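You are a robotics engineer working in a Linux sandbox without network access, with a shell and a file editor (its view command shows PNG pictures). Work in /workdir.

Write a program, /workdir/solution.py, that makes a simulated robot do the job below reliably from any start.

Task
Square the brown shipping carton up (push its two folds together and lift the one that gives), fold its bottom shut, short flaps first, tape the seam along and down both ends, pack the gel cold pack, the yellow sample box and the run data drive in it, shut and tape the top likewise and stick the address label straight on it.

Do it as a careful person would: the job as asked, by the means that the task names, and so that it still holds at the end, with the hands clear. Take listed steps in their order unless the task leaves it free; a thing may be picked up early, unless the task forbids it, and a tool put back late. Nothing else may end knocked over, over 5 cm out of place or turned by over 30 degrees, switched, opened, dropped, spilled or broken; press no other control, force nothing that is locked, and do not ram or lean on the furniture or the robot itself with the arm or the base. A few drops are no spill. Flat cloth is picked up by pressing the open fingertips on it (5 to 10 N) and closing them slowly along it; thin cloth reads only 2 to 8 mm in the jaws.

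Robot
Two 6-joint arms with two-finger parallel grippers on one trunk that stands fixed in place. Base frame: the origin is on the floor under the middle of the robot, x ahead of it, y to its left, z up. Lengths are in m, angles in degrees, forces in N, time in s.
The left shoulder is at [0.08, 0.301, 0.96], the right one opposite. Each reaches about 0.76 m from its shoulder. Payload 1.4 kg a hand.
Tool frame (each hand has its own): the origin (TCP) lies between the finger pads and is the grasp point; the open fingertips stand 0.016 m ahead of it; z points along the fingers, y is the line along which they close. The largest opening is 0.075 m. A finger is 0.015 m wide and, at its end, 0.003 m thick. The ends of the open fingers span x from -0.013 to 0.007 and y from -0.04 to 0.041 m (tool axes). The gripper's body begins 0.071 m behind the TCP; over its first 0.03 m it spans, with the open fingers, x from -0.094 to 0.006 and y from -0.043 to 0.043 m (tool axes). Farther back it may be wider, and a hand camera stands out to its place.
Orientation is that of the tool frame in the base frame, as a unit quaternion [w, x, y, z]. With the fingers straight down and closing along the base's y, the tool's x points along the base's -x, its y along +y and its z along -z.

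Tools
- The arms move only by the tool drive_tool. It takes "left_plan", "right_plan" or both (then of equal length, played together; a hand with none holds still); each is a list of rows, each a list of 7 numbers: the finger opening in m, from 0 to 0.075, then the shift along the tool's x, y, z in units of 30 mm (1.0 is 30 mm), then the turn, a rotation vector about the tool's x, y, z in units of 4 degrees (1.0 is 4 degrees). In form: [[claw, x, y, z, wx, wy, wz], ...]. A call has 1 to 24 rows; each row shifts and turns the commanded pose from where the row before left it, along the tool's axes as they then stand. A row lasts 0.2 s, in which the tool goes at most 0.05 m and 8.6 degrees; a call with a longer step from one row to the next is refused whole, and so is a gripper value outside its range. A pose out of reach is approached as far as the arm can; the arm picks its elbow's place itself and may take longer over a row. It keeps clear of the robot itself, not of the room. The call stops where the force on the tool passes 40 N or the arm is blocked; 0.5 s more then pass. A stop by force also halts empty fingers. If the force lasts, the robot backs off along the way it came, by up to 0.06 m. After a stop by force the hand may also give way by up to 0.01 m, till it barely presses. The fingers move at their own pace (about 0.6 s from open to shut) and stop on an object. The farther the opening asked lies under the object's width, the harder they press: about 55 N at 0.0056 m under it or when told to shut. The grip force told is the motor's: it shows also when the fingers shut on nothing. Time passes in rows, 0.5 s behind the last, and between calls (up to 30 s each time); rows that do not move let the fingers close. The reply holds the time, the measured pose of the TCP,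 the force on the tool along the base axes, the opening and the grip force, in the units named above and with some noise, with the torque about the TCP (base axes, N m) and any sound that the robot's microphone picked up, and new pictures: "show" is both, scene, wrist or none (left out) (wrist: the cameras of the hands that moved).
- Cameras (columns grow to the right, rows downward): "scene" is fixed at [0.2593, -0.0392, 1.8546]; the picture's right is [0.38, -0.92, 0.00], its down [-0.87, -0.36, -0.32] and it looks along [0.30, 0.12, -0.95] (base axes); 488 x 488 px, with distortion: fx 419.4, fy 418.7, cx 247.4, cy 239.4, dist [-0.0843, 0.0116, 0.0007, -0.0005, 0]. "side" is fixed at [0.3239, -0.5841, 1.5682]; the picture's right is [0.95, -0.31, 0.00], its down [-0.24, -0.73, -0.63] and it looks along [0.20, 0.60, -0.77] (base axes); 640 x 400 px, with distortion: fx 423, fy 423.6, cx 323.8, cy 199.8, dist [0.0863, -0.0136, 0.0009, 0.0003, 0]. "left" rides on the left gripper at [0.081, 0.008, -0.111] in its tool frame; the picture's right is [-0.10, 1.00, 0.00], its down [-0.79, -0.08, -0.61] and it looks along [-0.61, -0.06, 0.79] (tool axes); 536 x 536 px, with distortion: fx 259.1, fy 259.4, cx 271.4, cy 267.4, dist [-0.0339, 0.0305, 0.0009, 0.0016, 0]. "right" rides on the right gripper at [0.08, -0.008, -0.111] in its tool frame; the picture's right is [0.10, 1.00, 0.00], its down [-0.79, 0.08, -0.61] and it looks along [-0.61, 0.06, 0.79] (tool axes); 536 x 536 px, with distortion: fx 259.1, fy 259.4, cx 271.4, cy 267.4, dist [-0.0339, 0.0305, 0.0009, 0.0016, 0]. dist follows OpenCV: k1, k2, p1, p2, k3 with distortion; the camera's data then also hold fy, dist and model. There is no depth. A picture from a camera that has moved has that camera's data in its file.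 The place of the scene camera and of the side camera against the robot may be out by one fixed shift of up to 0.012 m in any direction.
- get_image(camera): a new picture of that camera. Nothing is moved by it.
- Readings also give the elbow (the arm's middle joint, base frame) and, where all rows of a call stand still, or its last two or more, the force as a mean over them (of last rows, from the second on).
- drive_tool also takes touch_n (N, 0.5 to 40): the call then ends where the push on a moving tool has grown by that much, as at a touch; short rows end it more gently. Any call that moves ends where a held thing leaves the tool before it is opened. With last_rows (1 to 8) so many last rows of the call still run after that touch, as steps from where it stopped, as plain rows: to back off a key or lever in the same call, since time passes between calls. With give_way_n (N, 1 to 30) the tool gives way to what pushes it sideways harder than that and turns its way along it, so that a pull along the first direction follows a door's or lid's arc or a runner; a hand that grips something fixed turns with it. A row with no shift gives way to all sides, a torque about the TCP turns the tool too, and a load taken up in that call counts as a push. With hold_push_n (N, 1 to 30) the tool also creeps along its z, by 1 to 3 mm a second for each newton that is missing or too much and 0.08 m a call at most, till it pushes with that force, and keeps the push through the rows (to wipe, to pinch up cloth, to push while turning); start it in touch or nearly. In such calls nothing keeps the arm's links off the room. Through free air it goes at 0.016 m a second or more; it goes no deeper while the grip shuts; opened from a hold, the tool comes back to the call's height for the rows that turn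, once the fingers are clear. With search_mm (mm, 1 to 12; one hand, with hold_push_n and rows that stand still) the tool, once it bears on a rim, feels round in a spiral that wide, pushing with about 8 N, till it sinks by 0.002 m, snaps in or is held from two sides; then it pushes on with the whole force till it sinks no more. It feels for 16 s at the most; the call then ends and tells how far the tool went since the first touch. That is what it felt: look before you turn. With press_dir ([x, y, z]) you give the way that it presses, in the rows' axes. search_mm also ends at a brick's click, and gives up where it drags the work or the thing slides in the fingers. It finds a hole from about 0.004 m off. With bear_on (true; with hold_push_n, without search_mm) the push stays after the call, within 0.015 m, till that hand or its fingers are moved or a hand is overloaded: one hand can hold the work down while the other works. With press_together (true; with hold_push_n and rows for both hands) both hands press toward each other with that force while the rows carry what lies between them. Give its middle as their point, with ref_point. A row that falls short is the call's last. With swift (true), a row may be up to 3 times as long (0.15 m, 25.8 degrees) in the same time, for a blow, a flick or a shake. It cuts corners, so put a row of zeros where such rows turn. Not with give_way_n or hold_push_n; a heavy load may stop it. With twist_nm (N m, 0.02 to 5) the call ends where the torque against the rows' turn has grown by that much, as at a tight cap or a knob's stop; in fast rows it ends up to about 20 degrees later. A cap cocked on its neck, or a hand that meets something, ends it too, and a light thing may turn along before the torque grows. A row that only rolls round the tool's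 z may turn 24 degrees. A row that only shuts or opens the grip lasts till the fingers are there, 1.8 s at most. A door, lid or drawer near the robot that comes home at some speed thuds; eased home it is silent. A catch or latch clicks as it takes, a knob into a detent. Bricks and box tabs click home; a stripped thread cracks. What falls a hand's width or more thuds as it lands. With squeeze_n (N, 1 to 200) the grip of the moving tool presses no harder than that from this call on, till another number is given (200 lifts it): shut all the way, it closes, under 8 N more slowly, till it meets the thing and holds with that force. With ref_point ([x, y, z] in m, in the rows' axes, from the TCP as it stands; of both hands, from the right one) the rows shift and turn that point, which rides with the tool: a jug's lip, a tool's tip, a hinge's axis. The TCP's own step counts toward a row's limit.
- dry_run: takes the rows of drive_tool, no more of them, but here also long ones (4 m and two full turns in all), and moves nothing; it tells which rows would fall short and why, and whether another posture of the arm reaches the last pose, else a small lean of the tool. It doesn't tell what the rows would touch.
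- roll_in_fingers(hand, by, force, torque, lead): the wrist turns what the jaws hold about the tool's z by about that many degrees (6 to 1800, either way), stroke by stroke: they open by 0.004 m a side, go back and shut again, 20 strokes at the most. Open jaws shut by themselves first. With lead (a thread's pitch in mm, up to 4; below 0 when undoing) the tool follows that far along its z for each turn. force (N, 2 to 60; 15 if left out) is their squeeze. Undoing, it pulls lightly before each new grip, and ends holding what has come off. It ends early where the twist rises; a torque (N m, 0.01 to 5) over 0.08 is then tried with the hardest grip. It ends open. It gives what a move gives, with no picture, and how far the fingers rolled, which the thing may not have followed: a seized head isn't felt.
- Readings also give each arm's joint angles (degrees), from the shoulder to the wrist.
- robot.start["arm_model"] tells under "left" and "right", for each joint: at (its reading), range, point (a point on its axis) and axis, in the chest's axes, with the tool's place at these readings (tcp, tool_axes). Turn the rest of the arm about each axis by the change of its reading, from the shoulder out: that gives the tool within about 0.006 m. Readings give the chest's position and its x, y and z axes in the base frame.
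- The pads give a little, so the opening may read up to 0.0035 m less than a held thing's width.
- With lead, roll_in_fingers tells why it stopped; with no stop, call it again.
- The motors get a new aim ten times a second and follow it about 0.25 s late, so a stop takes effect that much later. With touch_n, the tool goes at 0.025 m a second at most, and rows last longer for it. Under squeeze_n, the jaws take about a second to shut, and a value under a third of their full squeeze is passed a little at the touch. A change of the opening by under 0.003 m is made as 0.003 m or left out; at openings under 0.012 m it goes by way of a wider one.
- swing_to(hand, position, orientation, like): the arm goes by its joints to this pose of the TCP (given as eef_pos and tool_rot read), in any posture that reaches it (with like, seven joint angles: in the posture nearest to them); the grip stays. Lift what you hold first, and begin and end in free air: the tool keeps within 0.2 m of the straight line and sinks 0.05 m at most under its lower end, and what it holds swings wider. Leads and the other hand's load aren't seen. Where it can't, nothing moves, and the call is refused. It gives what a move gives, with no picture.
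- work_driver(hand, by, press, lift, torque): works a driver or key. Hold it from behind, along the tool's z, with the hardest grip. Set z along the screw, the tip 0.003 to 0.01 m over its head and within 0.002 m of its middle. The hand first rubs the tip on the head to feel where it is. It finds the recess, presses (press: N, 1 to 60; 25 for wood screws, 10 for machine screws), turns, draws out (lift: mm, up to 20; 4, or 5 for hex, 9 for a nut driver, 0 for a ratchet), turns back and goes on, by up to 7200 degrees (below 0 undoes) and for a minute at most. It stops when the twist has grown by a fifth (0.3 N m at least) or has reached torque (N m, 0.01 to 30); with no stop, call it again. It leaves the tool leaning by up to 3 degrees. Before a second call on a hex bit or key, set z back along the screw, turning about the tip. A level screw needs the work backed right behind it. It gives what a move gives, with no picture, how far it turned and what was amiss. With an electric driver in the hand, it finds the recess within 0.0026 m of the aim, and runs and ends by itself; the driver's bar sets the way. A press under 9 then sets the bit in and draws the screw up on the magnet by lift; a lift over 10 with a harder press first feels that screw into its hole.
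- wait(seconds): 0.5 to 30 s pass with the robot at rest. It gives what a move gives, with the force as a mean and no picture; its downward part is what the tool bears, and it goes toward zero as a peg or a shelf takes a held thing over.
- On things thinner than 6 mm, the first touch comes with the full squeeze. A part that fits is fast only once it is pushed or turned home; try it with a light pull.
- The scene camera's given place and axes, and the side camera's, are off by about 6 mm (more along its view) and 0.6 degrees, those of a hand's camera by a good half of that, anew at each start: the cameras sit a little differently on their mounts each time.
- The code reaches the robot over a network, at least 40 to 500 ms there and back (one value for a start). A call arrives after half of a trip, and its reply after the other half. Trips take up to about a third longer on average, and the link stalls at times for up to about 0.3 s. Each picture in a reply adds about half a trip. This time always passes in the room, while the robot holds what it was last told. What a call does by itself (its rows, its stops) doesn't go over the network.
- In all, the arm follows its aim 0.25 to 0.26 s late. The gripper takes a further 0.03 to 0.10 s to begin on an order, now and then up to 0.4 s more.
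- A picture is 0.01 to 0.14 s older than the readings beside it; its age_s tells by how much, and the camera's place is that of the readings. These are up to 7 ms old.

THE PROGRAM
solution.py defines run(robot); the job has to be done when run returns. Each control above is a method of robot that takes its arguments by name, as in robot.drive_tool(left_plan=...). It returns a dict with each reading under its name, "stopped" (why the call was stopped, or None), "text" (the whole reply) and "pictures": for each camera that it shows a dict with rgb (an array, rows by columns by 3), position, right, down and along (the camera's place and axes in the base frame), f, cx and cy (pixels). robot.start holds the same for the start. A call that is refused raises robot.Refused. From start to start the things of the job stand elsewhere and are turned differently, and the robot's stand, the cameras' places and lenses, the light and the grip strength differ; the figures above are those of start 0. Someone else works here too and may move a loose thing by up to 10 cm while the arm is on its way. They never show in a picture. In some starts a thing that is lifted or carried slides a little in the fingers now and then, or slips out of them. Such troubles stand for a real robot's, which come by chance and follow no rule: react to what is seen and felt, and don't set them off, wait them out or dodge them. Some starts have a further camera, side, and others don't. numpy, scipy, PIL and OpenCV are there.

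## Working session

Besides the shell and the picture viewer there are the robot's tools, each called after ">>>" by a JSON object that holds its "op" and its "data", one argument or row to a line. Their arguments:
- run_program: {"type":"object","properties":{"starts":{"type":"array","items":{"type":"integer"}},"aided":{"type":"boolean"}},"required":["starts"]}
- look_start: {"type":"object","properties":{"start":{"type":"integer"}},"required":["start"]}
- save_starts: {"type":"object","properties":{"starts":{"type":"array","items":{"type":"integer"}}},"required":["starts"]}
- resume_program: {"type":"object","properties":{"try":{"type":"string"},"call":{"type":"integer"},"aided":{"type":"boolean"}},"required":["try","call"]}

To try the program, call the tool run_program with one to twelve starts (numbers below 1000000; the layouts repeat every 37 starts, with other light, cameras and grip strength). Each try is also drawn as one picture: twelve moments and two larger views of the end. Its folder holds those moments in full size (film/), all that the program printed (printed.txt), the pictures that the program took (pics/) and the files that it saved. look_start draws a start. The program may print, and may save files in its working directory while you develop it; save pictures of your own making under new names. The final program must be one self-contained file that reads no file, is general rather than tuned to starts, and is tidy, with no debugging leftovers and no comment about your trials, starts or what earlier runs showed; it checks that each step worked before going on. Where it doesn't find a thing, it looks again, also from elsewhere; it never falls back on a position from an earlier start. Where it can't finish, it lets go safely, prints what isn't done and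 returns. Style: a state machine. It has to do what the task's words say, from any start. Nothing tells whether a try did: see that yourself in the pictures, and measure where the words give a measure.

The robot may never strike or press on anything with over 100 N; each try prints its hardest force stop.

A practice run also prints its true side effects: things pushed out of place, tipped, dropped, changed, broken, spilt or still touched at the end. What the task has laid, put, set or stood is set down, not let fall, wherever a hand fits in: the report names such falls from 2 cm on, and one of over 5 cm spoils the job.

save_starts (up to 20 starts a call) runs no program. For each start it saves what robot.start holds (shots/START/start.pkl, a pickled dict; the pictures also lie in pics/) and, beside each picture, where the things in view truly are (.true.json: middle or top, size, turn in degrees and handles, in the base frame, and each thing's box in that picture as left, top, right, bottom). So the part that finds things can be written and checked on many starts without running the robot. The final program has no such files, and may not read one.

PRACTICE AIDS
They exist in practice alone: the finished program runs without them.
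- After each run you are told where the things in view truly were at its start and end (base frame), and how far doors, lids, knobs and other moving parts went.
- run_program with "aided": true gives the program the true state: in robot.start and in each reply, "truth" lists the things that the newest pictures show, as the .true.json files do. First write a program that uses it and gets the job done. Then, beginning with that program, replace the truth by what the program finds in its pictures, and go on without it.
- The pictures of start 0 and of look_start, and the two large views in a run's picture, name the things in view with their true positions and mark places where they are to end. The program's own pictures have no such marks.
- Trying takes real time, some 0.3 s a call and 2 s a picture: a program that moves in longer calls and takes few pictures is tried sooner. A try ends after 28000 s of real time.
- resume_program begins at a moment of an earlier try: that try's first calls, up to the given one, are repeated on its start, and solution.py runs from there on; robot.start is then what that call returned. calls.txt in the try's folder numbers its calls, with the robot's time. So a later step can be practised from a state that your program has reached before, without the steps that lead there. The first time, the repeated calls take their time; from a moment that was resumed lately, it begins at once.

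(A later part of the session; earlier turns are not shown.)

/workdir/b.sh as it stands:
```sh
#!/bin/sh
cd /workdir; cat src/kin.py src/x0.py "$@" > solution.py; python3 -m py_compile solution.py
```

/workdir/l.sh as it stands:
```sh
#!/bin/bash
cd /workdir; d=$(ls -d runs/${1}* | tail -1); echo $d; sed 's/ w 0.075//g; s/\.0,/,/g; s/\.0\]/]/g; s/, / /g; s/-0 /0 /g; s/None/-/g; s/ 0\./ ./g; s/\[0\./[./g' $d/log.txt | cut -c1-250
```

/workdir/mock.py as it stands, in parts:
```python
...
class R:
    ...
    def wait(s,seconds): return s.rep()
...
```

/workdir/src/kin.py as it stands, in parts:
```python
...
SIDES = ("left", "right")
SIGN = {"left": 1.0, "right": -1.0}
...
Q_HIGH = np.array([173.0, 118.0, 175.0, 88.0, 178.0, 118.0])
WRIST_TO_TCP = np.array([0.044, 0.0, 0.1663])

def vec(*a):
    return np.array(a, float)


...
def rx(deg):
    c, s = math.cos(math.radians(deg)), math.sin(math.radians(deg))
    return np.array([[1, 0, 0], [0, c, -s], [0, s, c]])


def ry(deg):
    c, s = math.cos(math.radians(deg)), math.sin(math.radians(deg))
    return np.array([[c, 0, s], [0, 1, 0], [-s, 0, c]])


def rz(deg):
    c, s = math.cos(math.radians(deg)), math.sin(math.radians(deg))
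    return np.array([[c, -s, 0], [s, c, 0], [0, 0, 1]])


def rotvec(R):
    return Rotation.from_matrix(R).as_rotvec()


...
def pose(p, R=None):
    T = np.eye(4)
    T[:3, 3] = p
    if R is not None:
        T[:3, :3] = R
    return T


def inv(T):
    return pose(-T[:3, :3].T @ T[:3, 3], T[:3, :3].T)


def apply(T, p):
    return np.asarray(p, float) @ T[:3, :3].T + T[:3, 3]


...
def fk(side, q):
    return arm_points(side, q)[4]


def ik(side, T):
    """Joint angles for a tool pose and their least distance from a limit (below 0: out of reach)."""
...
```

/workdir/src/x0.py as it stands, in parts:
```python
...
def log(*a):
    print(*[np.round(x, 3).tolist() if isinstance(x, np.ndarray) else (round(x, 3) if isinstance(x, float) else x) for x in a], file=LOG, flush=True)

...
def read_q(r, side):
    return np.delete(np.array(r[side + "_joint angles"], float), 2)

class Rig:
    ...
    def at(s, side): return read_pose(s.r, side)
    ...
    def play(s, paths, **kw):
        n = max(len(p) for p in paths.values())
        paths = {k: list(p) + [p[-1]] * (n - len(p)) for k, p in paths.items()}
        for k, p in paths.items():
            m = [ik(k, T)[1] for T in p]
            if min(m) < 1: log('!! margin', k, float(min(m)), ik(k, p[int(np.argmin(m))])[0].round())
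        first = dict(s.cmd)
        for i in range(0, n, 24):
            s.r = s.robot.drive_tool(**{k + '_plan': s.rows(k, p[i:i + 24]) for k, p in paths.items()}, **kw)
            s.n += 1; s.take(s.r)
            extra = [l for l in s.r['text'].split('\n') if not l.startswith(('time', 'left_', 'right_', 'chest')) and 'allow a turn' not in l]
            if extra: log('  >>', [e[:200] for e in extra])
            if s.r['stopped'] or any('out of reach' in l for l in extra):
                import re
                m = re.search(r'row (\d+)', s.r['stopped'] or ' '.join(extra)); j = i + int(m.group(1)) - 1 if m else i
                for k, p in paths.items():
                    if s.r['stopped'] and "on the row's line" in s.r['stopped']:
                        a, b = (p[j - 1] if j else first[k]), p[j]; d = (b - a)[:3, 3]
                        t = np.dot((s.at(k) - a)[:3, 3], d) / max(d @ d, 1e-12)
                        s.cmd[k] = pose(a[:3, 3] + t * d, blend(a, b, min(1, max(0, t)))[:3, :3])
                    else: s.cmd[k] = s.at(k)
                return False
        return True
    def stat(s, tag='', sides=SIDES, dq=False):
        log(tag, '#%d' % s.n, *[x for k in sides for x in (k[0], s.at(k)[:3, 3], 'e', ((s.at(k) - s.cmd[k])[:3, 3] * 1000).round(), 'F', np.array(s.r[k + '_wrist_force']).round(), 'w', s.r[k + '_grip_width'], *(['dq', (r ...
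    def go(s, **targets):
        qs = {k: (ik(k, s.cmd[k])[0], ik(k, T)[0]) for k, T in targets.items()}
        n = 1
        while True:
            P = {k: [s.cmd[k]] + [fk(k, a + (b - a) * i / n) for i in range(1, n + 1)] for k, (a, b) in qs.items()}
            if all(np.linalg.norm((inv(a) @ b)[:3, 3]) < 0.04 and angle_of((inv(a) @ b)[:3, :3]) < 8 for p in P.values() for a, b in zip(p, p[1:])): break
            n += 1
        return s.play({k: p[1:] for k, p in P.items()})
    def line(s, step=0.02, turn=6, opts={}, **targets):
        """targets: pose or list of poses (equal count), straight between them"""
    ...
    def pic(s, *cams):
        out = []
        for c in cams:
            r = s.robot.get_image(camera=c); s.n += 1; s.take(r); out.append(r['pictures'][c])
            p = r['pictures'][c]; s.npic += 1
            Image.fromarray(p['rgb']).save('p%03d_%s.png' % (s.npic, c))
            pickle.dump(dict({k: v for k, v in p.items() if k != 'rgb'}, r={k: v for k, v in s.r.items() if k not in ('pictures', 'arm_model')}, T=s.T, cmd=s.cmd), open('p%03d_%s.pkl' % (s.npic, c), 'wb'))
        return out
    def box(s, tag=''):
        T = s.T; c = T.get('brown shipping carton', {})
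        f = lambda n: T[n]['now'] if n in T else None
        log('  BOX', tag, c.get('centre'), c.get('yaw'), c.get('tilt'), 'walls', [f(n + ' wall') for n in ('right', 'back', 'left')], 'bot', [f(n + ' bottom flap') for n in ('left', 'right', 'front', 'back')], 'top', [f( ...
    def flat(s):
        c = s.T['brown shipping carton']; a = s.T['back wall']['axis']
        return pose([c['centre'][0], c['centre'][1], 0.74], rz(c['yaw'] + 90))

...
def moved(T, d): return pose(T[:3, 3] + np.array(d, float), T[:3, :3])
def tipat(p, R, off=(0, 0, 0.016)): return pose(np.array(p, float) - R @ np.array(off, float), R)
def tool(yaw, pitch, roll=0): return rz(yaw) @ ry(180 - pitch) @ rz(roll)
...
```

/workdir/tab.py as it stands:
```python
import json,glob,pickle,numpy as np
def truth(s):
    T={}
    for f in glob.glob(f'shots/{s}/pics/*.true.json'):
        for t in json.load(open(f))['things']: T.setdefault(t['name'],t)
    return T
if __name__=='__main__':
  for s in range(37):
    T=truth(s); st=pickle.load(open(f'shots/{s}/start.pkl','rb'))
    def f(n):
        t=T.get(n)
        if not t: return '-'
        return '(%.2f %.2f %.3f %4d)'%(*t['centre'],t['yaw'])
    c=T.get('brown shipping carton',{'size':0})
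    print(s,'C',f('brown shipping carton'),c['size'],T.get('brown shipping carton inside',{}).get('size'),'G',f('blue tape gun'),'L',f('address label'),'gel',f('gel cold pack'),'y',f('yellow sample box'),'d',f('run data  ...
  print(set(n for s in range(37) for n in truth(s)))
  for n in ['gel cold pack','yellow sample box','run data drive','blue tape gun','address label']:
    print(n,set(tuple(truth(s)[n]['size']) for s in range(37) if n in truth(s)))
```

View /workdir/v/a.png

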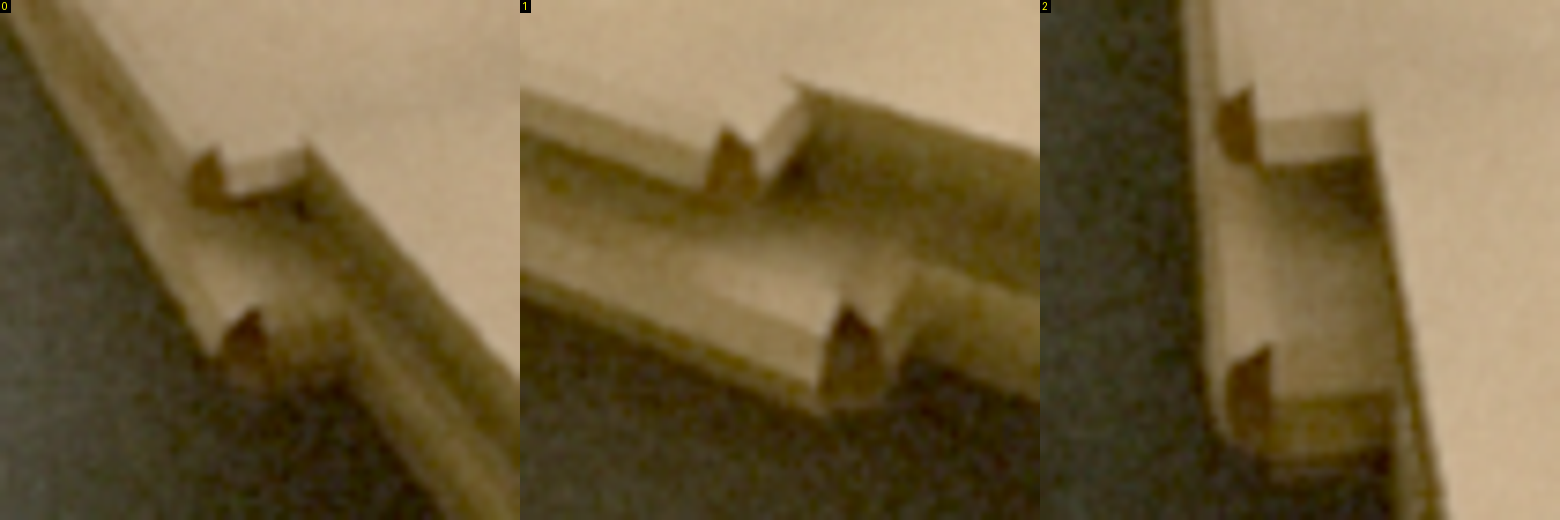

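```bash
cd /workdir; cat >> src/kin.py <<'E'


def jacobian(side, q):
    """Shift (m) and turn (rad) of the tool per radian of each joint."""
    T = fk(side, q)
    J = np.zeros((6, 6))
    for j in range(6):
        U = fk(side, q + 0.01 * np.eye(6)[j])
        J[:3, j] = (U - T)[:3, 3]
        J[3:, j] = rotvec(U[:3, :3] @ T[:3, :3].T)
    return J / math.radians(0.01)
E
cat > /tmp/k.py <<'E'
import os,glob
os.chdir('/tmp'); exec(open('/workdir/src/kin.py').read()+open('/workdir/src/x0.py').read())
rows=[]
for f in sorted(glob.glob('/workdir/runs/00[5-8]*/p*.pkl')):
    d=pickle.load(open(f,'rb')); r=d['r']
    for k in SIDES:
        q=read_q(r,k); qc,m=ik(k,d['cmd'][k])
        if m<1 or np.abs(q-qc).max()<0.15: continue
        tau=jacobian(k,q).T@np.r_[r[k+'_wrist_force'],r[k+'_moment']]
        rows.append(np.r_[np.radians(q-qc),tau])
A=np.unique(np.array(rows),axis=0)
for j in range(6):
    x,y=A[:,j],A[:,6+j]; k=x@y/(x@x); print(j,round(k,1),'res',np.std(y-k*x).round(2),'max',np.abs(y).max().round(2), [(round(math.degrees(x[i]),1),round(y[i],2)) for i in np.argsort(-abs(x))[:4]])
E
python3 /tmp/k.py | sed 's/np.float64//g'
```

```text
0 36.2 res 1.12 max 8.15 [(7.9, (-0.33)), (-6.0, (-8.15)), (-3.1, (-3.79)), (-2.1, (-2.64))]
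1 21.1 res 1.08 max 3.69 [(9.0, (0.22)), (-2.6, (-1.73)), (-2.4, (-2.34)), (-2.3, (-1.58))]
2 5.8 res 1.02 max 2.22 [(11.7, (-0.61)), (-1.5, (-1.15)), (1.5, (1.52)), (-1.1, (-1.45))]
3 5.8 res 0.72 max 3.62 [(-21.7, (-0.59)), (12.2, (3.62)), (5.2, (1.67)), (4.1, (1.25))]
4 4.7 res 0.44 max 2.95 [(-21.4, (0.24)), (15.6, (2.95)), (7.6, (1.47)), (7.4, (1.34))]
5 5.2 res 0.19 max 1.27 [(8.8, (0.06)), (-6.2, (-1.27)), (-3.0, (-0.56)), (-2.6, (-0.48))]
```

```bash
cd /workdir; cat >> src/kin.py <<'E'


def pushing(side, T, force, at=None):
    """The pose to command so that the soft arm stands at T while it pushes with this force."""
    q = ik(side, T)[0]
    lever = np.zeros(3) if at is None else np.asarray(at) - T[:3, 3]
    torque = jacobian(side, q).T @ np.r_[force, np.cross(lever, force)]
    return fk(side, q + np.degrees(torque / STIFFNESS))
E
sed -i 's/^WRIST_TO_TCP/STIFFNESS = np.array([80.0, 80.0, 80.0, 18.0, 11.0, 11.0])\nWRIST_TO_TCP/' src/kin.py
python3 - <<'E'
s=open('src/x0.py').read()
s=s.replace("""        c = s.T['brown shipping carton']; a = s.T['back wall']['axis']
        return pose([c['centre'][0], c['centre'][1], 0.74], rz(c['yaw'] + 90))""","""        w = s.T['back wall']; a = -np.array(w['axis']); R = rz(math.degrees(math.atan2(a[1], a[0])))
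        return pose(vec(*w['centre'][:2], 0.74) + 0.17 * R[:, 1], R)""")
open('src/x0.py','w').write(s)
E
cat > src/e1.py <<'E'

def run(robot):
    g = Rig(robot); g.claw['left'] = 0.0; g.claw['right'] = 0.0
    g.go(left=pose((0.3, 0.4, 0.95), tool(0, 10)), right=pose((0.3, -0.2, 0.95), tool(0, 10))); g.pic('scene', 'side')
    F = g.flat(); g.box()
    def H(side, y, z, t=0, f=0, fz=0):
        s = SIGN[side]; p = apply(F, [0, y, z])
        return pushing(side, tipat(p, F[:3, :3] @ rx(-s * t) @ ry(180 - 8)), F[:3, :3] @ vec(0, -s * f, -fz), p)
    L = lambda *a, **k: H('left', *a, **k); Rr = lambda *a, **k: H('right', *a, **k)
    g.go(left=L(0.0, 0.10), right=Rr(-0.28, 0.15))
    g.line(left=L(0.0, 0.03)); g.line(left=L(0.0, 0.011, fz=12), step=0.01); g.stat('press', ['left'], 1)
    g.line(left=L(0.075, 0.011, fz=12, f=-6), step=0.01); g.stat('drag', ['left'], 1)
    g.line(left=L(0.075, 0.06)); g.box(); F = g.flat()
    for tl, tr in [(10, -5), (25, 0), (-5, 10)]:
        g.line(left=L(0.135, 0.04, tl), right=Rr(-0.305, 0.04, tr))
        g.line(left=L(0.135, 0, tl, fz=3), right=Rr(-0.305, 0, tr, fz=3), step=0.006); g.stat('down')
        for f in (8, 16, 24, 32):
            g.line(left=L(0.123, 0, tl, f, 3), right=Rr(-0.293, 0, tr, f, 2), step=0.01, turn=2); g.stat(f); g.box()
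            if g.T['back wall']['now'] < 170: return
        g.pic('right')
        g.line(right=Rr(-0.293, 0.03, tr, f, 0), step=0.005); g.stat('lift'); g.box()
        if g.T['back wall']['now'] < 170: return
        g.line(left=L(0.14, 0.004, tl), right=Rr(-0.31, 0.004, tr)); g.pic('scene'); F = g.flat()
E
./b.sh src/e1.py; python3 mock.py 32
```

```text
ok
```

>>> {"op": "run_program", "data": {
  "starts": [22],
  "aided": true
}}

```text
start 22: the program ran to its end; ended at 78 s after 38 calls; force stops 0; side effects: none; picture: runs/009_start22/film.png
truly, at the start (base frame, m): gel cold pack middle [0.412, 0.656, 0.757], turned 142.0 degrees; brown shipping carton inside top [0.323, 0.219, 0.828], turned -91.0 degrees; yellow sample box middle [0.348, 0.59, 0.765], turned 139.0 degrees; run data drive middle [0.284, 0.524, 0.754], turned 135.0 degrees; address label middle [0.4, -0.3, 0.821], turned -85.0 degrees; brown shipping carton back bottom flap middle [0.272, 0.049, 0.752], turned to 0.0 degrees (shut 90.0, open 0.0); brown shipping carton back wall middle [0.366, 0.048, 0.752], turned to 178.0 degrees (shut 90.0, open 0.0); brown shipping carton left bottom flap middle [0.278, 0.254, 0.749], turned to 0.0 degrees (shut 90.0, open 0.0); brown shipping carton front bottom flap middle [0.273, 0.219, 0.742], turned to 0.0 degrees (shut 90.0, open 0.0); brown shipping carton right top flap middle [0.455, 0.012, 0.745], turned to -0.0 degrees (shut 90.0, open 0.0); brown shipping carton back top flap middle [0.459, 0.047, 0.752], turned to 0.0 degrees (shut 90.0, open 0.0); brown shipping carton left wall middle [0.368, 0.253, 0.749], turned to 2.0 degrees (shut 90.0, open 0.0); blue tape gun middle [0.43, -0.142, 0.774], turned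 15.0 degrees; brown shipping carton left top flap middle [0.458, 0.253, 0.749], turned to 0.0 degrees (shut 90.0, open 0.0); brown shipping carton front top flap middle [0.461, 0.217, 0.742], turned to 0.0 degrees (shut 90.0, open 0.0); packing tool board middle [0.448, -0.22, 0.742], turned -85.0 degrees
truly, at the end (base frame, m): gel cold pack middle [0.412, 0.656, 0.757], turned 142.0 degrees; brown shipping carton inside top [0.322, 0.305, 0.828], turned -98.0 degrees; yellow sample box middle [0.348, 0.59, 0.765], turned 139.0 degrees; run data drive middle [0.284, 0.524, 0.754], turned 135.0 degrees; address label middle [0.4, -0.3, 0.821], turned -85.0 degrees; brown shipping carton right wall middle [0.338, 0.096, 0.745], turned to 2.0 degrees (shut 90.0, open 0.0); outgoing goods board middle [0.348, 0.59, 0.742], turned 136.0 degrees; brown shipping carton back wall middle [0.343, 0.131, 0.752], turned to 178.0 degrees (shut 90.0, open 0.0); brown shipping carton right bottom flap middle [0.249, 0.108, 0.745], turned to 0.0 degrees (shut 90.0, open 0.0); brown shipping carton right top flap middle [0.428, 0.084, 0.745], turned to 0.1 degrees (shut 90.0, open 0.0); brown shipping carton back bottom flap middle [0.25, 0.144, 0.751], turned to 0.1 degrees (shut 90.0, open 0.0); brown shipping carton back top flap middle [0.436, 0.119, 0.751], turned to 0.2 degrees (shut 90.0, open 0.0); blue tape gun middle [0.43, -0.142, 0.774], turned 15.0 degrees; brown shipping carton left wall middle [0.371, 0.334, 0.749], turned to 2.0 degrees (shut 90.0, open 0.0); brown shipping carton left top flap middle [0.46, 0.322, 0.749], turned to 0.1 degrees (shut 90.0, open 0.0); brown shipping carton left bottom flap middle [0.281, 0.346, 0.749], turned to 0.1 degrees (shut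 90.0, open 0.0)
truly, parts that move: brown shipping carton back bottom flap turns from 90 (shut) to 0 (open) degrees: 0 at the start, 0 to 0.1 on the way, 0.1 at the end; brown shipping carton back wall turns from 90 (shut) to 0 (open) degrees: 178 at the start, 176.2 to 178 on the way, 178 at the end; brown shipping carton left bottom flap turns from 90 (shut) to 0 (open) degrees: 0 at the start, 0 to 0.1 on the way, 0.1 at the end; brown shipping carton front bottom flap turns from 90 (shut) to 0 (open) degrees: 0 at the start, 0 to 0 on the way, 0 at the end; brown shipping carton right top flap turns from 90 (shut) to 0 (open) degrees: -0 at the start, -0 to 0.1 on the way, 0.1 at the end; brown shipping carton back top flap turns from 90 (shut) to 0 (open) degrees: 0 at the start, 0 to 0.2 on the way, 0.2 at the end; brown shipping carton left wall turns from 90 (shut) to 0 (open) degrees: 2 at the start, 2 to 3.8 on the way, 2 at the end; brown shipping carton left top flap turns from 90 (shut) to 0 (open) degrees: 0 at the start, 0 to 0.1 on the way, 0.1 at the end
```

```bash
cd /workdir; ./l.sh | sed 's/ bot .*//; s/ w .0//g'
```

```text
runs/009_start22
  BOX  - - - walls [- 178 2]
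press #6 l [.358 .22 .766] e [10 -3 16] F [-1 1 12] dq [-0.2 -2.7 -1.1 1.6 -0.4 -0.2]
drag #7 l [.36 .293 .766] e [12 -24 14] F [2 -6 12] dq [1.4 -2.2 -1.7 1.9 -5.5 1.7]
  BOX  - - - walls [- 178 2]
down #10 l [.371 .421 .756] e [4 1 5] F [0 0 2] r [.353 -0.022 .757] e [3 2 8] F [-1 -2 5]
8 #11 l [.37 .414 .756] e [13 43 5] F [-1 10 8] r [.347 -0.007 .758] e [-9 -41 -6] F [-2 -8 2]
  BOX  - - - walls [- 178 2]
16 #12 l [.37 .412 .756] e [23 76 -0] F [-1 18 7] r [.342 -0.004 .76] e [-15 -83 -23] F [-4 -16 0]
  BOX  - - - walls [- 178 2]
24 #13 l [.369 .41 .755] e [34 106 -9] F [-1 24 5] r [.339 -0.001 .764] e [-16 -123 -43] F [0 -19 0]
  BOX  - - - walls [- 176.6 3.4]
32 #14 l [.367 .406 .754] e [43 133 -22] F [-2 28 6] r [.332 .001 .766] e [-17 -160 -71] F [1 -24 1]
  BOX  - - - walls [- 176.2 3.8]
  >> ['stops so far: 1' 'stopped in row 7 (right hand): the arm was blocked (hand on something outside); the commanded pose is now the measured one']
lift #16 l [.372 .416 .756] e [48 143 -20] F [1 2 3] r [.322 -0.006 .799] e [0 0 0] F [0 -1 -0]
  BOX  - - - walls [2 178 2]
  >> ['stops so far: 1']
  >> ['stops so far: 1']
  >> ['stops so far: 1']
down #20 l [.417 .541 .82] e [45 116 72] F [-2 -2 0] r [.332 -0.01 .763] e [11 15 14] F [-1 -1 5]
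  >> ['stops so far: 1']
8 #21 l [.408 .508 .8] e [49 131 47] F [0 0 2] r [.34 .039 .772] e [6 6 4] F [-3 -2 1]
  BOX  - - - walls [2 178 2]
  >> ['stops so far: 1']
16 #22 l [.397 .477 .789] e [49 133 27] F [0 0 -0] r [.345 .08 .79] e [6 4 -0] F [1 0 -0]
  BOX  - - - walls [2 178 2]
  >> ['stops so far: 1']
24 #23 l [.384 .445 .779] e [47 132 5] F [-1 0 0] r [.348 .118 .813] e [6 1 -6] F [0 0 -1]
  BOX  - - - walls [2 178 2]
  >> ['stops so far: 1']
32 #24 l [.373 .415 .775] e [46 130 -13] F [0 0 0] r [.347 .156 .849] e [7 0 -3] F [0 1 -1]
  BOX  - - - walls [2 178 2]
  >> ['stops so far: 1']
lift #26 l [.373 .415 .775] e [46 130 -13] F [0 0 1] r [.345 .154 .88] e [9 2 -3] F [0 0 -2]
  BOX  - - - walls [2 178 2]
  >> ['stops so far: 1']
  >> ['stops so far: 1']
  >> ['stops so far: 1']
down #30 l [.421 .538 .821] e [44 116 70] F [-1 -1 1] r [.324 -0.001 .762] e [9 17 14] F [-3 -3 7]
  >> ['stops so far: 1']
8 #31 l [.415 .51 .794] e [53 135 49] F [-2 -1 0] r [.336 .046 .777] e [7 8 5] F [-2 -2 0]
  BOX  - - - walls [2 178 2]
  >> ['stops so far: 1']
16 #32 l [.4 .482 .771] e [52 142 28] F [-3 -1 1] r [.342 .082 .797] e [5 3 -2] F [-2 -3 0]
  BOX  - - - walls [2 178 2]
  >> ['stops so far: 1']
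24 #33 l [.392 .462 .759] e [59 155 14] F [-2 1 3] r [.347 .118 .827] e [7 1 -4] F [-1 0 -2]
  BOX  - - - walls [2 178 2]
  >> ['stops so far: 1']
32 #34 l [.39 .459 .757] e [74 183 6] F [0 5 7] r [.347 .152 .866] e [8 1 -2] F [0 1 -1]
  BOX  - - - walls [2 178 2]
  >> ['stops so far: 1']
lift #36 l [.39 .459 .757] e [74 183 6] F [0 4 8] r [.344 .15 .898] e [8 1 -3] F [0 -1 -2]
  BOX  - - - walls [2 178 2]
  >> ['stops so far: 1']
```

```bash
cd /workdir; python3 - <<'E'
s=open('src/x0.py').read()
s=s.replace("'chest')) and","'chest', 'stops so')) and")
s=s.replace("""                    else: s.cmd[k] = s.at(k)
""","""                    else: s.cmd[k] = s.at(k)
                if s.r['stopped']:
                    for k in SIDES:
                        if k not in paths: s.cmd[k] = s.at(k)
""")
s=s.replace("""    def flat(s):""","""    def ang(s):
        return 180 - s.T['back wall']['now']
    def flat(s):""")
open('src/x0.py','w').write(s)
E
cat > src/e1.py <<'E'

def run(robot):
    g = Rig(robot); g.claw['left'] = 0.0; g.claw['right'] = 0.0
    g.go(left=pose((0.3, 0.4, 0.95), tool(0, 10)), right=pose((0.3, -0.2, 0.95), tool(0, 10))); g.pic('scene', 'side')
    F = g.flat()
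    def H(side, y, z, t=0, f=0, fz=0):
        s = SIGN[side]; p = apply(F, [0, y, z])
        return pushing(side, tipat(p, F[:3, :3] @ rx(-s * t) @ ry(180 - 8)), F[:3, :3] @ vec(0, -s * f, -fz), p)
    def st(tag):
        o = [tag, g.ang(), 'backz', g.T['back wall']['centre'][2]]
        for k in SIDES:
            T = inv(F) @ g.at(k); o += [k[0], (apply(T, [0, 0, 0.016]) * 1000).round(), round(math.degrees(math.asin(-SIGN[k] * T[1, 2]))), np.round(g.r[k + '_wrist_force'])]
        log(*o)
    L = lambda *a, **k: H('left', *a, **k); Rr = lambda *a, **k: H('right', *a, **k)
    g.go(left=L(0.0, 0.10), right=Rr(-0.28, 0.15))
    g.line(left=L(0.0, 0.03)); g.line(left=L(0.0, 0.011, fz=12), step=0.01)
    g.line(left=L(0.075, 0.011, fz=12, f=-6), step=0.01)
    g.line(left=L(0.075, 0.06)); F = g.flat()
    for tl, tr in [(20, -5), (30, 10), (5, -15)]:
        log('tilts', tl, tr)
        g.line(left=L(0.135, 0.04, tl), right=Rr(-0.305, 0.04, tr))
        g.line(left=L(0.135, 0, tl, fz=3), right=Rr(-0.305, 0, tr, fz=3), step=0.006)
        for f, z in ((9, 0), (9, 0.012), (13, 0.016), (17, 0.02), (21, 0.024), (21, 0.035)):
            g.line(left=L(0.123, 0, tl, f * 0.8, 2), right=Rr(-0.293, z, tr, f, 2 if z == 0 else -0.5), step=0.01, turn=2); st((f, z))
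            if g.ang() > 8: break
        if g.ang() > 8: break
        g.line(left=L(0.14, 0.004, tl), right=Rr(-0.31, 0.004, tr)); g.pic('scene'); F = g.flat()
    else: return
    for a in (15, 22, 30, 40, 50, 60, 75, 90, 105, 120):
        f = np.interp(a, [15, 40], [10, 4])
        y = -0.123 - 0.17 * math.cos(math.radians(a)); z = 0.17 * math.sin(math.radians(a)) - 0.006 - min(a, 40) / 40 * 0.015
        g.line(right=Rr(y, z, tr + a / 120 * 45, f), left=L(0.123, 0, max(tl, a - 60), f, 3), step=0.008); st(a)
        if a in (60, 120): g.pic('scene', 'side'); g.box()
    g.line(right=moved(g.cmd['right'], -0.10 * F[:3, 1]), step=0.01); st('back')
    g.line(right=moved(g.cmd['right'], vec(0, -0.08, 0.05)), step=0.01); g.pic('scene', 'side'); g.box()
    robot.wait(seconds=10); g.n += 1; g.pic('scene'); g.box()
E
./b.sh src/e1.py; python3 mock.py 32
```

```text
ok
```

>>> {"op": "run_program", "data": {
  "starts": [22],
  "aided": true
}}

```text
start 22: the program ran to its end; ended at 70 s after 38 calls; force stops 0; side effects: none; picture: runs/010_start22/film.png
truly, at the start (base frame, m): gel cold pack middle [0.412, 0.656, 0.757], turned 142.0 degrees; brown shipping carton inside top [0.323, 0.219, 0.828], turned -91.0 degrees; yellow sample box middle [0.348, 0.59, 0.765], turned 139.0 degrees; run data drive middle [0.284, 0.524, 0.754], turned 135.0 degrees; address label middle [0.4, -0.3, 0.821], turned -85.0 degrees; brown shipping carton back bottom flap middle [0.272, 0.049, 0.752], turned to 0.0 degrees (shut 90.0, open 0.0); brown shipping carton back wall middle [0.366, 0.048, 0.752], turned to 178.0 degrees (shut 90.0, open 0.0); brown shipping carton left bottom flap middle [0.278, 0.254, 0.749], turned to 0.0 degrees (shut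 90.0, open 0.0); brown shipping carton front bottom flap middle [0.273, 0.219, 0.742], turned to 0.0 degrees (shut 90.0, open 0.0); brown shipping carton right top flap middle [0.455, 0.012, 0.745], turned to -0.0 degrees (shut 90.0, open 0.0); brown shipping carton back top flap middle [0.459, 0.047, 0.752], turned to 0.0 degrees (shut 90.0, open 0.0); brown shipping carton left wall middle [0.368, 0.253, 0.749], turned to 2.0 degrees (shut 90.0, open 0.0); blue tape gun middle [0.43, -0.142, 0.774], turned 15.0 degrees; brown shipping carton left top flap middle [0.458, 0.253, 0.749], turned to 0.0 degrees (shut 90.0, open 0.0); brown shipping carton front top flap middle [0.461, 0.217, 0.742], turned to 0.0 degrees (shut 90.0, open 0.0); packing tool board middle [0.448, -0.22, 0.742], turned -85.0 degrees
truly, at the end (base frame, m): gel cold pack middle [0.412, 0.656, 0.757], turned 142.0 degrees; brown shipping carton inside top [0.322, 0.285, 0.828], turned -93.0 degrees; yellow sample box middle [0.348, 0.59, 0.765], turned 139.0 degrees; run data drive middle [0.284, 0.524, 0.754], turned 135.0 degrees; address label middle [0.4, -0.3, 0.821], turned -85.0 degrees; brown shipping carton left wall middle [0.369, 0.318, 0.749], turned to 2.0 degrees (shut 90.0, open 0.0); brown shipping carton left bottom flap middle [0.279, 0.323, 0.749], turned to 0.1 degrees (shut 90.0, open 0.0); brown shipping carton right top flap middle [0.445, 0.073, 0.745], turned to -0.1 degrees (shut 90.0, open 0.0); brown shipping carton back wall middle [0.357, 0.113, 0.752], turned to 178.0 degrees (shut 90.0, open 0.0); brown shipping carton left top flap middle [0.459, 0.313, 0.749], turned to 0.1 degrees (shut 90.0, open 0.0); brown shipping carton right bottom flap middle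 [0.265, 0.083, 0.745], turned to 0.0 degrees (shut 90.0, open 0.0); blue tape gun middle [0.43, -0.142, 0.774], turned 15.0 degrees; brown shipping carton front bottom flap middle [0.273, 0.288, 0.742], turned to 0.1 degrees (shut 90.0, open 0.0); brown shipping carton back top flap middle [0.451, 0.108, 0.751], turned to 0.3 degrees (shut 90.0, open 0.0); brown shipping carton front top flap middle [0.46, 0.277, 0.742], turned to 0.2 degrees (shut 90.0, open 0.0); brown shipping carton back bottom flap middle [0.264, 0.118, 0.751], turned to 0.2 degrees (shut 90.0, open 0.0)
truly, parts that move: brown shipping carton back bottom flap turns from 90 (shut) to 0 (open) degrees: 0 at the start, 0 to 0.2 on the way, 0.2 at the end; brown shipping carton back wall turns from 90 (shut) to 0 (open) degrees: 178 at the start, 178 to 178 on the way, 178 at the end; brown shipping carton left bottom flap turns from 90 (shut) to 0 (open) degrees: 0 at the start, 0 to 0.1 on the way, 0.1 at the end; brown shipping carton front bottom flap turns from 90 (shut) to 0 (open) degrees: 0 at the start, 0 to 0.1 on the way, 0.1 at the end; brown shipping carton right top flap turns from 90 (shut) to 0 (open) degrees: -0 at the start, -0.1 to 0.1 on the way, -0.1 at the end; brown shipping carton back top flap turns from 90 (shut) to 0 (open) degrees: 0 at the start, 0 to 0.3 on the way, 0.3 at the end; brown shipping carton left wall turns from 90 (shut) to 0 (open) degrees: 2 at the start, 2 to 2 on the way, 2 at the end; brown shipping carton left top flap turns from 90 (shut) to 0 (open) degrees: 0 at the start, 0 to 0.1 on the way, 0.1 at the end
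```

```bash
cd /workdir; ./l.sh
```

```text
runs/010_start22
tilts 20 -5
(9 0) 2.0 backz .752 l [-1 128 0] 20 [0 11 6] r [-9 -292 2] -4 [-3 -10 1]
(9 .012) 2.0 backz .754 l [-1 128 0] 19 [-1 10 6] r [-10 -292 7] -5 [0 -6 -2]
(13 .016) 2.0 backz .759 l [-1 127 0] 20 [-1 13 5] r [-12 -290 14] -5 [-2 -11 -0]
(17 .02) 2.0 backz .762 l [-1 126 -0] 20 [0 17 6] r [-13 -289 19] -4 [-2 -14 -1]
(21 .024) 2.0 backz .767 l [-1 126 -0] 20 [-3 17 5] r [-16 -288 25] -4 [2 -13 -2]
(21 .035) 2.0 backz .775 l [-1 126 -0] 20 [-2 18 6] r [-17 -286 36] -4 [-1 -15 -1]
tilts 30 10
(9 0) 2.0 backz .751 l [0 127 -1] 30 [1 10 4] r [-7 -290 4] 11 [-2 -9 4]
(9 .012) 2.0 backz .753 l [0 127 -1] 30 [0 10 4] r [-10 -290 7] 10 [-1 -6 -2]
(13 .016) 2.0 backz .756 l [1 126 -1] 30 [-1 13 2] r [-11 -289 13] 10 [0 -9 -2]
(17 .02) 2.0 backz .761 l [1 125 -1] 30 [0 14 3] r [-16 -288 19] 10 [-2 -15 -2]
(21 .024) 2.0 backz .764 l [1 124 -1] 30 [0 18 5] r [-20 -287 23] 10 [-3 -17 -1]
(21 .035) 2.0 backz .772 l [1 124 -1] 30 [0 18 5] r [-20 -287 35] 10 [-2 -15 -2]
tilts 5 -15
(9 0) 2.0 backz .752 l [-2 130 0] 4 [0 11 4] r [-6 -293 3] -15 [-2 -10 0]
(9 .012) 2.0 backz .755 l [-2 130 0] 4 [0 11 5] r [-8 -293 8] -15 [0 -7 -1]
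(13 .016) 2.0 backz .758 l [-2 129 0] 4 [0 13 7] r [-10 -292 13] -15 [-1 -10 -2]
(17 .02) 2.0 backz .764 l [-2 128 0] 4 [1 15 5] r [-13 -290 22] -15 [4 -8 -1]
(21 .024) 2.0 backz .767 l [-2 127 0] 4 [0 18 6] r [-16 -289 26] -15 [-1 -17 -1]
(21 .035) 2.0 backz .777 l [-2 127 0] 4 [-1 18 6] r [-16 -288 39] -14 [-1 -15 -0]
```

```bash
cd /workdir && ls && cat src/kin.py src/cam.py
```

```text
__pycache__
b.sh
l.sh
m.sh
mock.py
mont.py
ortho.py
pics
runs
shots
solution.py
src
start0
tab.py
v
import math
import numpy as np
import cv2
from scipy.spatial.transform import Rotation

SIDES = ("left", "right")
SIGN = {"left": 1.0, "right": -1.0}
UP = np.array([0.0, 0.0, 1.0])
Q_LOW = np.array([-148.0, -88.0, 2.0, -88.0, 2.0, -118.0])
Q_HIGH = np.array([173.0, 118.0, 175.0, 88.0, 178.0, 118.0])
STIFFNESS = np.array([80.0, 80.0, 80.0, 18.0, 11.0, 11.0])
WRIST_TO_TCP = np.array([0.044, 0.0, 0.1663])


def vec(*a):
    return np.array(a, float)


def unit(v):
    v = np.asarray(v, float)
    return v / np.linalg.norm(v)


def rot(axis, deg):
    return Rotation.from_rotvec(unit(axis) * math.radians(deg)).as_matrix()


def rx(deg):
    c, s = math.cos(math.radians(deg)), math.sin(math.radians(deg))
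    return np.array([[1, 0, 0], [0, c, -s], [0, s, c]])


def ry(deg):
    c, s = math.cos(math.radians(deg)), math.sin(math.radians(deg))
    return np.array([[c, 0, s], [0, 1, 0], [-s, 0, c]])


def rz(deg):
    c, s = math.cos(math.radians(deg)), math.sin(math.radians(deg))
    return np.array([[c, -s, 0], [s, c, 0], [0, 0, 1]])


def rotvec(R):
    return Rotation.from_matrix(R).as_rotvec()


def from_rotvec(v):
    return Rotation.from_rotvec(v).as_matrix()


def angle_of(R):
    return math.degrees(math.acos(max(-1.0, min(1.0, (np.trace(R) - 1) / 2))))


def wrap(deg, period=360.0):
    return (deg + period / 2) % period - period / 2


def pose(p, R=None):
    T = np.eye(4)
    T[:3, 3] = p
    if R is not None:
        T[:3, :3] = R
    return T


def inv(T):
    return pose(-T[:3, :3].T @ T[:3, 3], T[:3, :3].T)


def apply(T, p):
    return np.asarray(p, float) @ T[:3, :3].T + T[:3, 3]


def axes(z, x):
    """Orientation with this z axis and an x axis as near as may be to the given one."""
    z = unit(z)
    x = unit(np.asarray(x, float) - z * np.dot(x, z))
    return np.column_stack([x, np.cross(z, x), z])


def blend(A, B, t):
    R = A[:3, :3] @ from_rotvec(rotvec(A[:3, :3].T @ B[:3, :3]) * t)
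    return pose(A[:3, 3] * (1 - t) + B[:3, 3] * t, R)


def arm_points(side, q):
    """Shoulder, elbow, wrist pitch joint, wrist centre and the tool's pose."""
    s = SIGN[side]
    Y = rz(-s * q[0])
    shoulder = vec(0.06, 0.3 * s, 0.96) + Y @ vec(0.02, 0, 0)
    elbow = shoulder + Y @ ry(q[1]) @ vec(0, 0, 0.264)
    pitch = elbow + Y @ ry(q[1] + q[2]) @ vec(-0.06, 0, 0.245)
    C = Y @ ry(q[1] + q[2] + q[3])
    wrist = pitch + C @ vec(0, 0, 0.074)
    R = C @ rx(s * (90 - q[4])) @ rz(-s * q[5])
    return shoulder, elbow, pitch, wrist, pose(wrist + R @ WRIST_TO_TCP, R)


def fk(side, q):
    return arm_points(side, q)[4]


def ik(side, T):
    """Joint angles for a tool pose and their least distance from a limit (below 0: out of reach)."""
    s = SIGN[side]
    R = T[:3, :3]
    w = T[:3, 3] - R @ WRIST_TO_TCP - vec(0.06, 0.3 * s, 0.96)
    yaw = math.degrees(math.atan2(w[1], w[0]))
    M = rz(-yaw) @ R
    c = math.degrees(math.atan2(M[0, 2], M[2, 2]))
    c = wrap(c - 135) + 135
    beta = math.degrees(math.asin(max(-1.0, min(1.0, -M[1, 2]))))
    gamma = math.degrees(math.atan2(M[1, 0], M[1, 1]))
    r = math.hypot(w[0], w[1]) - 0.02 - 0.074 * math.sin(math.radians(c))
    h = w[2] - 0.074 * math.cos(math.radians(c))
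    upper, fore, kink = 0.264, math.hypot(0.06, 0.245), math.degrees(math.atan2(0.06, 0.245))
    d = math.hypot(r, h)
    cos_bend = (d * d - upper ** 2 - fore ** 2) / (2 * upper * fore)
    bend = math.acos(max(-1.0, min(1.0, cos_bend)))
    a = math.degrees(math.atan2(r, h) - math.atan2(fore * math.sin(bend), upper + fore * math.cos(bend)))
    b = math.degrees(bend) + kink
    q = vec(-s * yaw, a, b, c - a - b, 90 - s * beta, -s * gamma)
    margin = min(np.min(q - Q_LOW), np.min(Q_HIGH - q), (upper + fore - 0.004 - d) * 1000)
    return q, margin


def jacobian(side, q):
    """Shift (m) and turn (rad) of the tool per radian of each joint."""
    T = fk(side, q)
    J = np.zeros((6, 6))
    for j in range(6):
        U = fk(side, q + 0.01 * np.eye(6)[j])
        J[:3, j] = (U - T)[:3, 3]
        J[3:, j] = rotvec(U[:3, :3] @ T[:3, :3].T)
    return J / math.radians(0.01)


def pushing(side, T, force, at=None):
    """The pose to command so that the soft arm stands at T while it pushes with this force."""
    q = ik(side, T)[0]
    lever = np.zeros(3) if at is None else np.asarray(at) - T[:3, 3]
    torque = jacobian(side, q).T @ np.r_[force, np.cross(lever, force)]
    return fk(side, q + np.degrees(torque / STIFFNESS))


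class Camera:
    """A picture with its lens and its place in the base frame."""

    def __init__(self, pic):
        self.rgb = np.asarray(pic["rgb"])
        self.h, self.w = self.rgb.shape[:2]
        R = np.column_stack([pic["right"], pic["down"], pic["along"]]).astype(float)
        u, _, vt = np.linalg.svd(R)
        self.T = pose(np.asarray(pic["position"], float), u @ vt)
        self.K = np.array([[pic["f"], 0, pic["cx"]], [0, pic.get("fy", pic["f"]), pic["cy"]], [0, 0, 1.0]])
        self.dist = np.asarray(pic.get("dist", np.zeros(5)), float)

    def project(self, points, T=None):
        """Pixels of base-frame points, and which of them lie inside the picture."""
        p = apply(inv(self.T if T is None else T), points)
        z = np.maximum(p[..., 2], 1e-4)
        x, y = np.clip(p[..., 0] / z, -3, 3), np.clip(p[..., 1] / z, -3, 3)
        k1, k2, p1, p2, k3 = self.dist
        r2 = x * x + y * y
        gain = 1 + r2 * (k1 + r2 * (k2 + r2 * k3))
        u = self.K[0, 0] * (x * gain + 2 * p1 * x * y + p2 * (r2 + 2 * x * x)) + self.K[0, 2]
        v = self.K[1, 1] * (y * gain + p1 * (r2 + 2 * y * y) + 2 * p2 * x * y) + self.K[1, 2]
        widest = 1.5 * (self.w ** 2 + self.h ** 2) / (2 * self.K[0, 0]) ** 2
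        seen = (p[..., 2] > 0.01) & (r2 < widest) & (u >= 0) & (v >= 0) & (u <= self.w - 1) & (v <= self.h - 1)
        return np.stack([u, v], -1), seen

    def rays(self, pixels):
        pixels = np.asarray(pixels, float).reshape(-1, 1, 2)
        n = cv2.undistortPoints(pixels, self.K, self.dist).reshape(-1, 2)
        d = np.column_stack([n, np.ones(len(n))]) @ self.T[:3, :3].T
        return d / np.linalg.norm(d, axis=1, keepdims=True)

    def on_level(self, pixels, z):
        d = self.rays(pixels)
        return self.T[:3, 3] + d * ((z - self.T[2, 3]) / d[:, 2])[:, None]

    def sample(self, points, image=None):
        """Colours at a two-dimensional array of points."""
        uv, seen = self.project(points)
        uv = np.clip(uv, -10, 2000).astype(np.float32)
        return cv2.remap(self.rgb if image is None else image, uv[..., 0], uv[..., 1], cv2.INTER_LINEAR), seen
```

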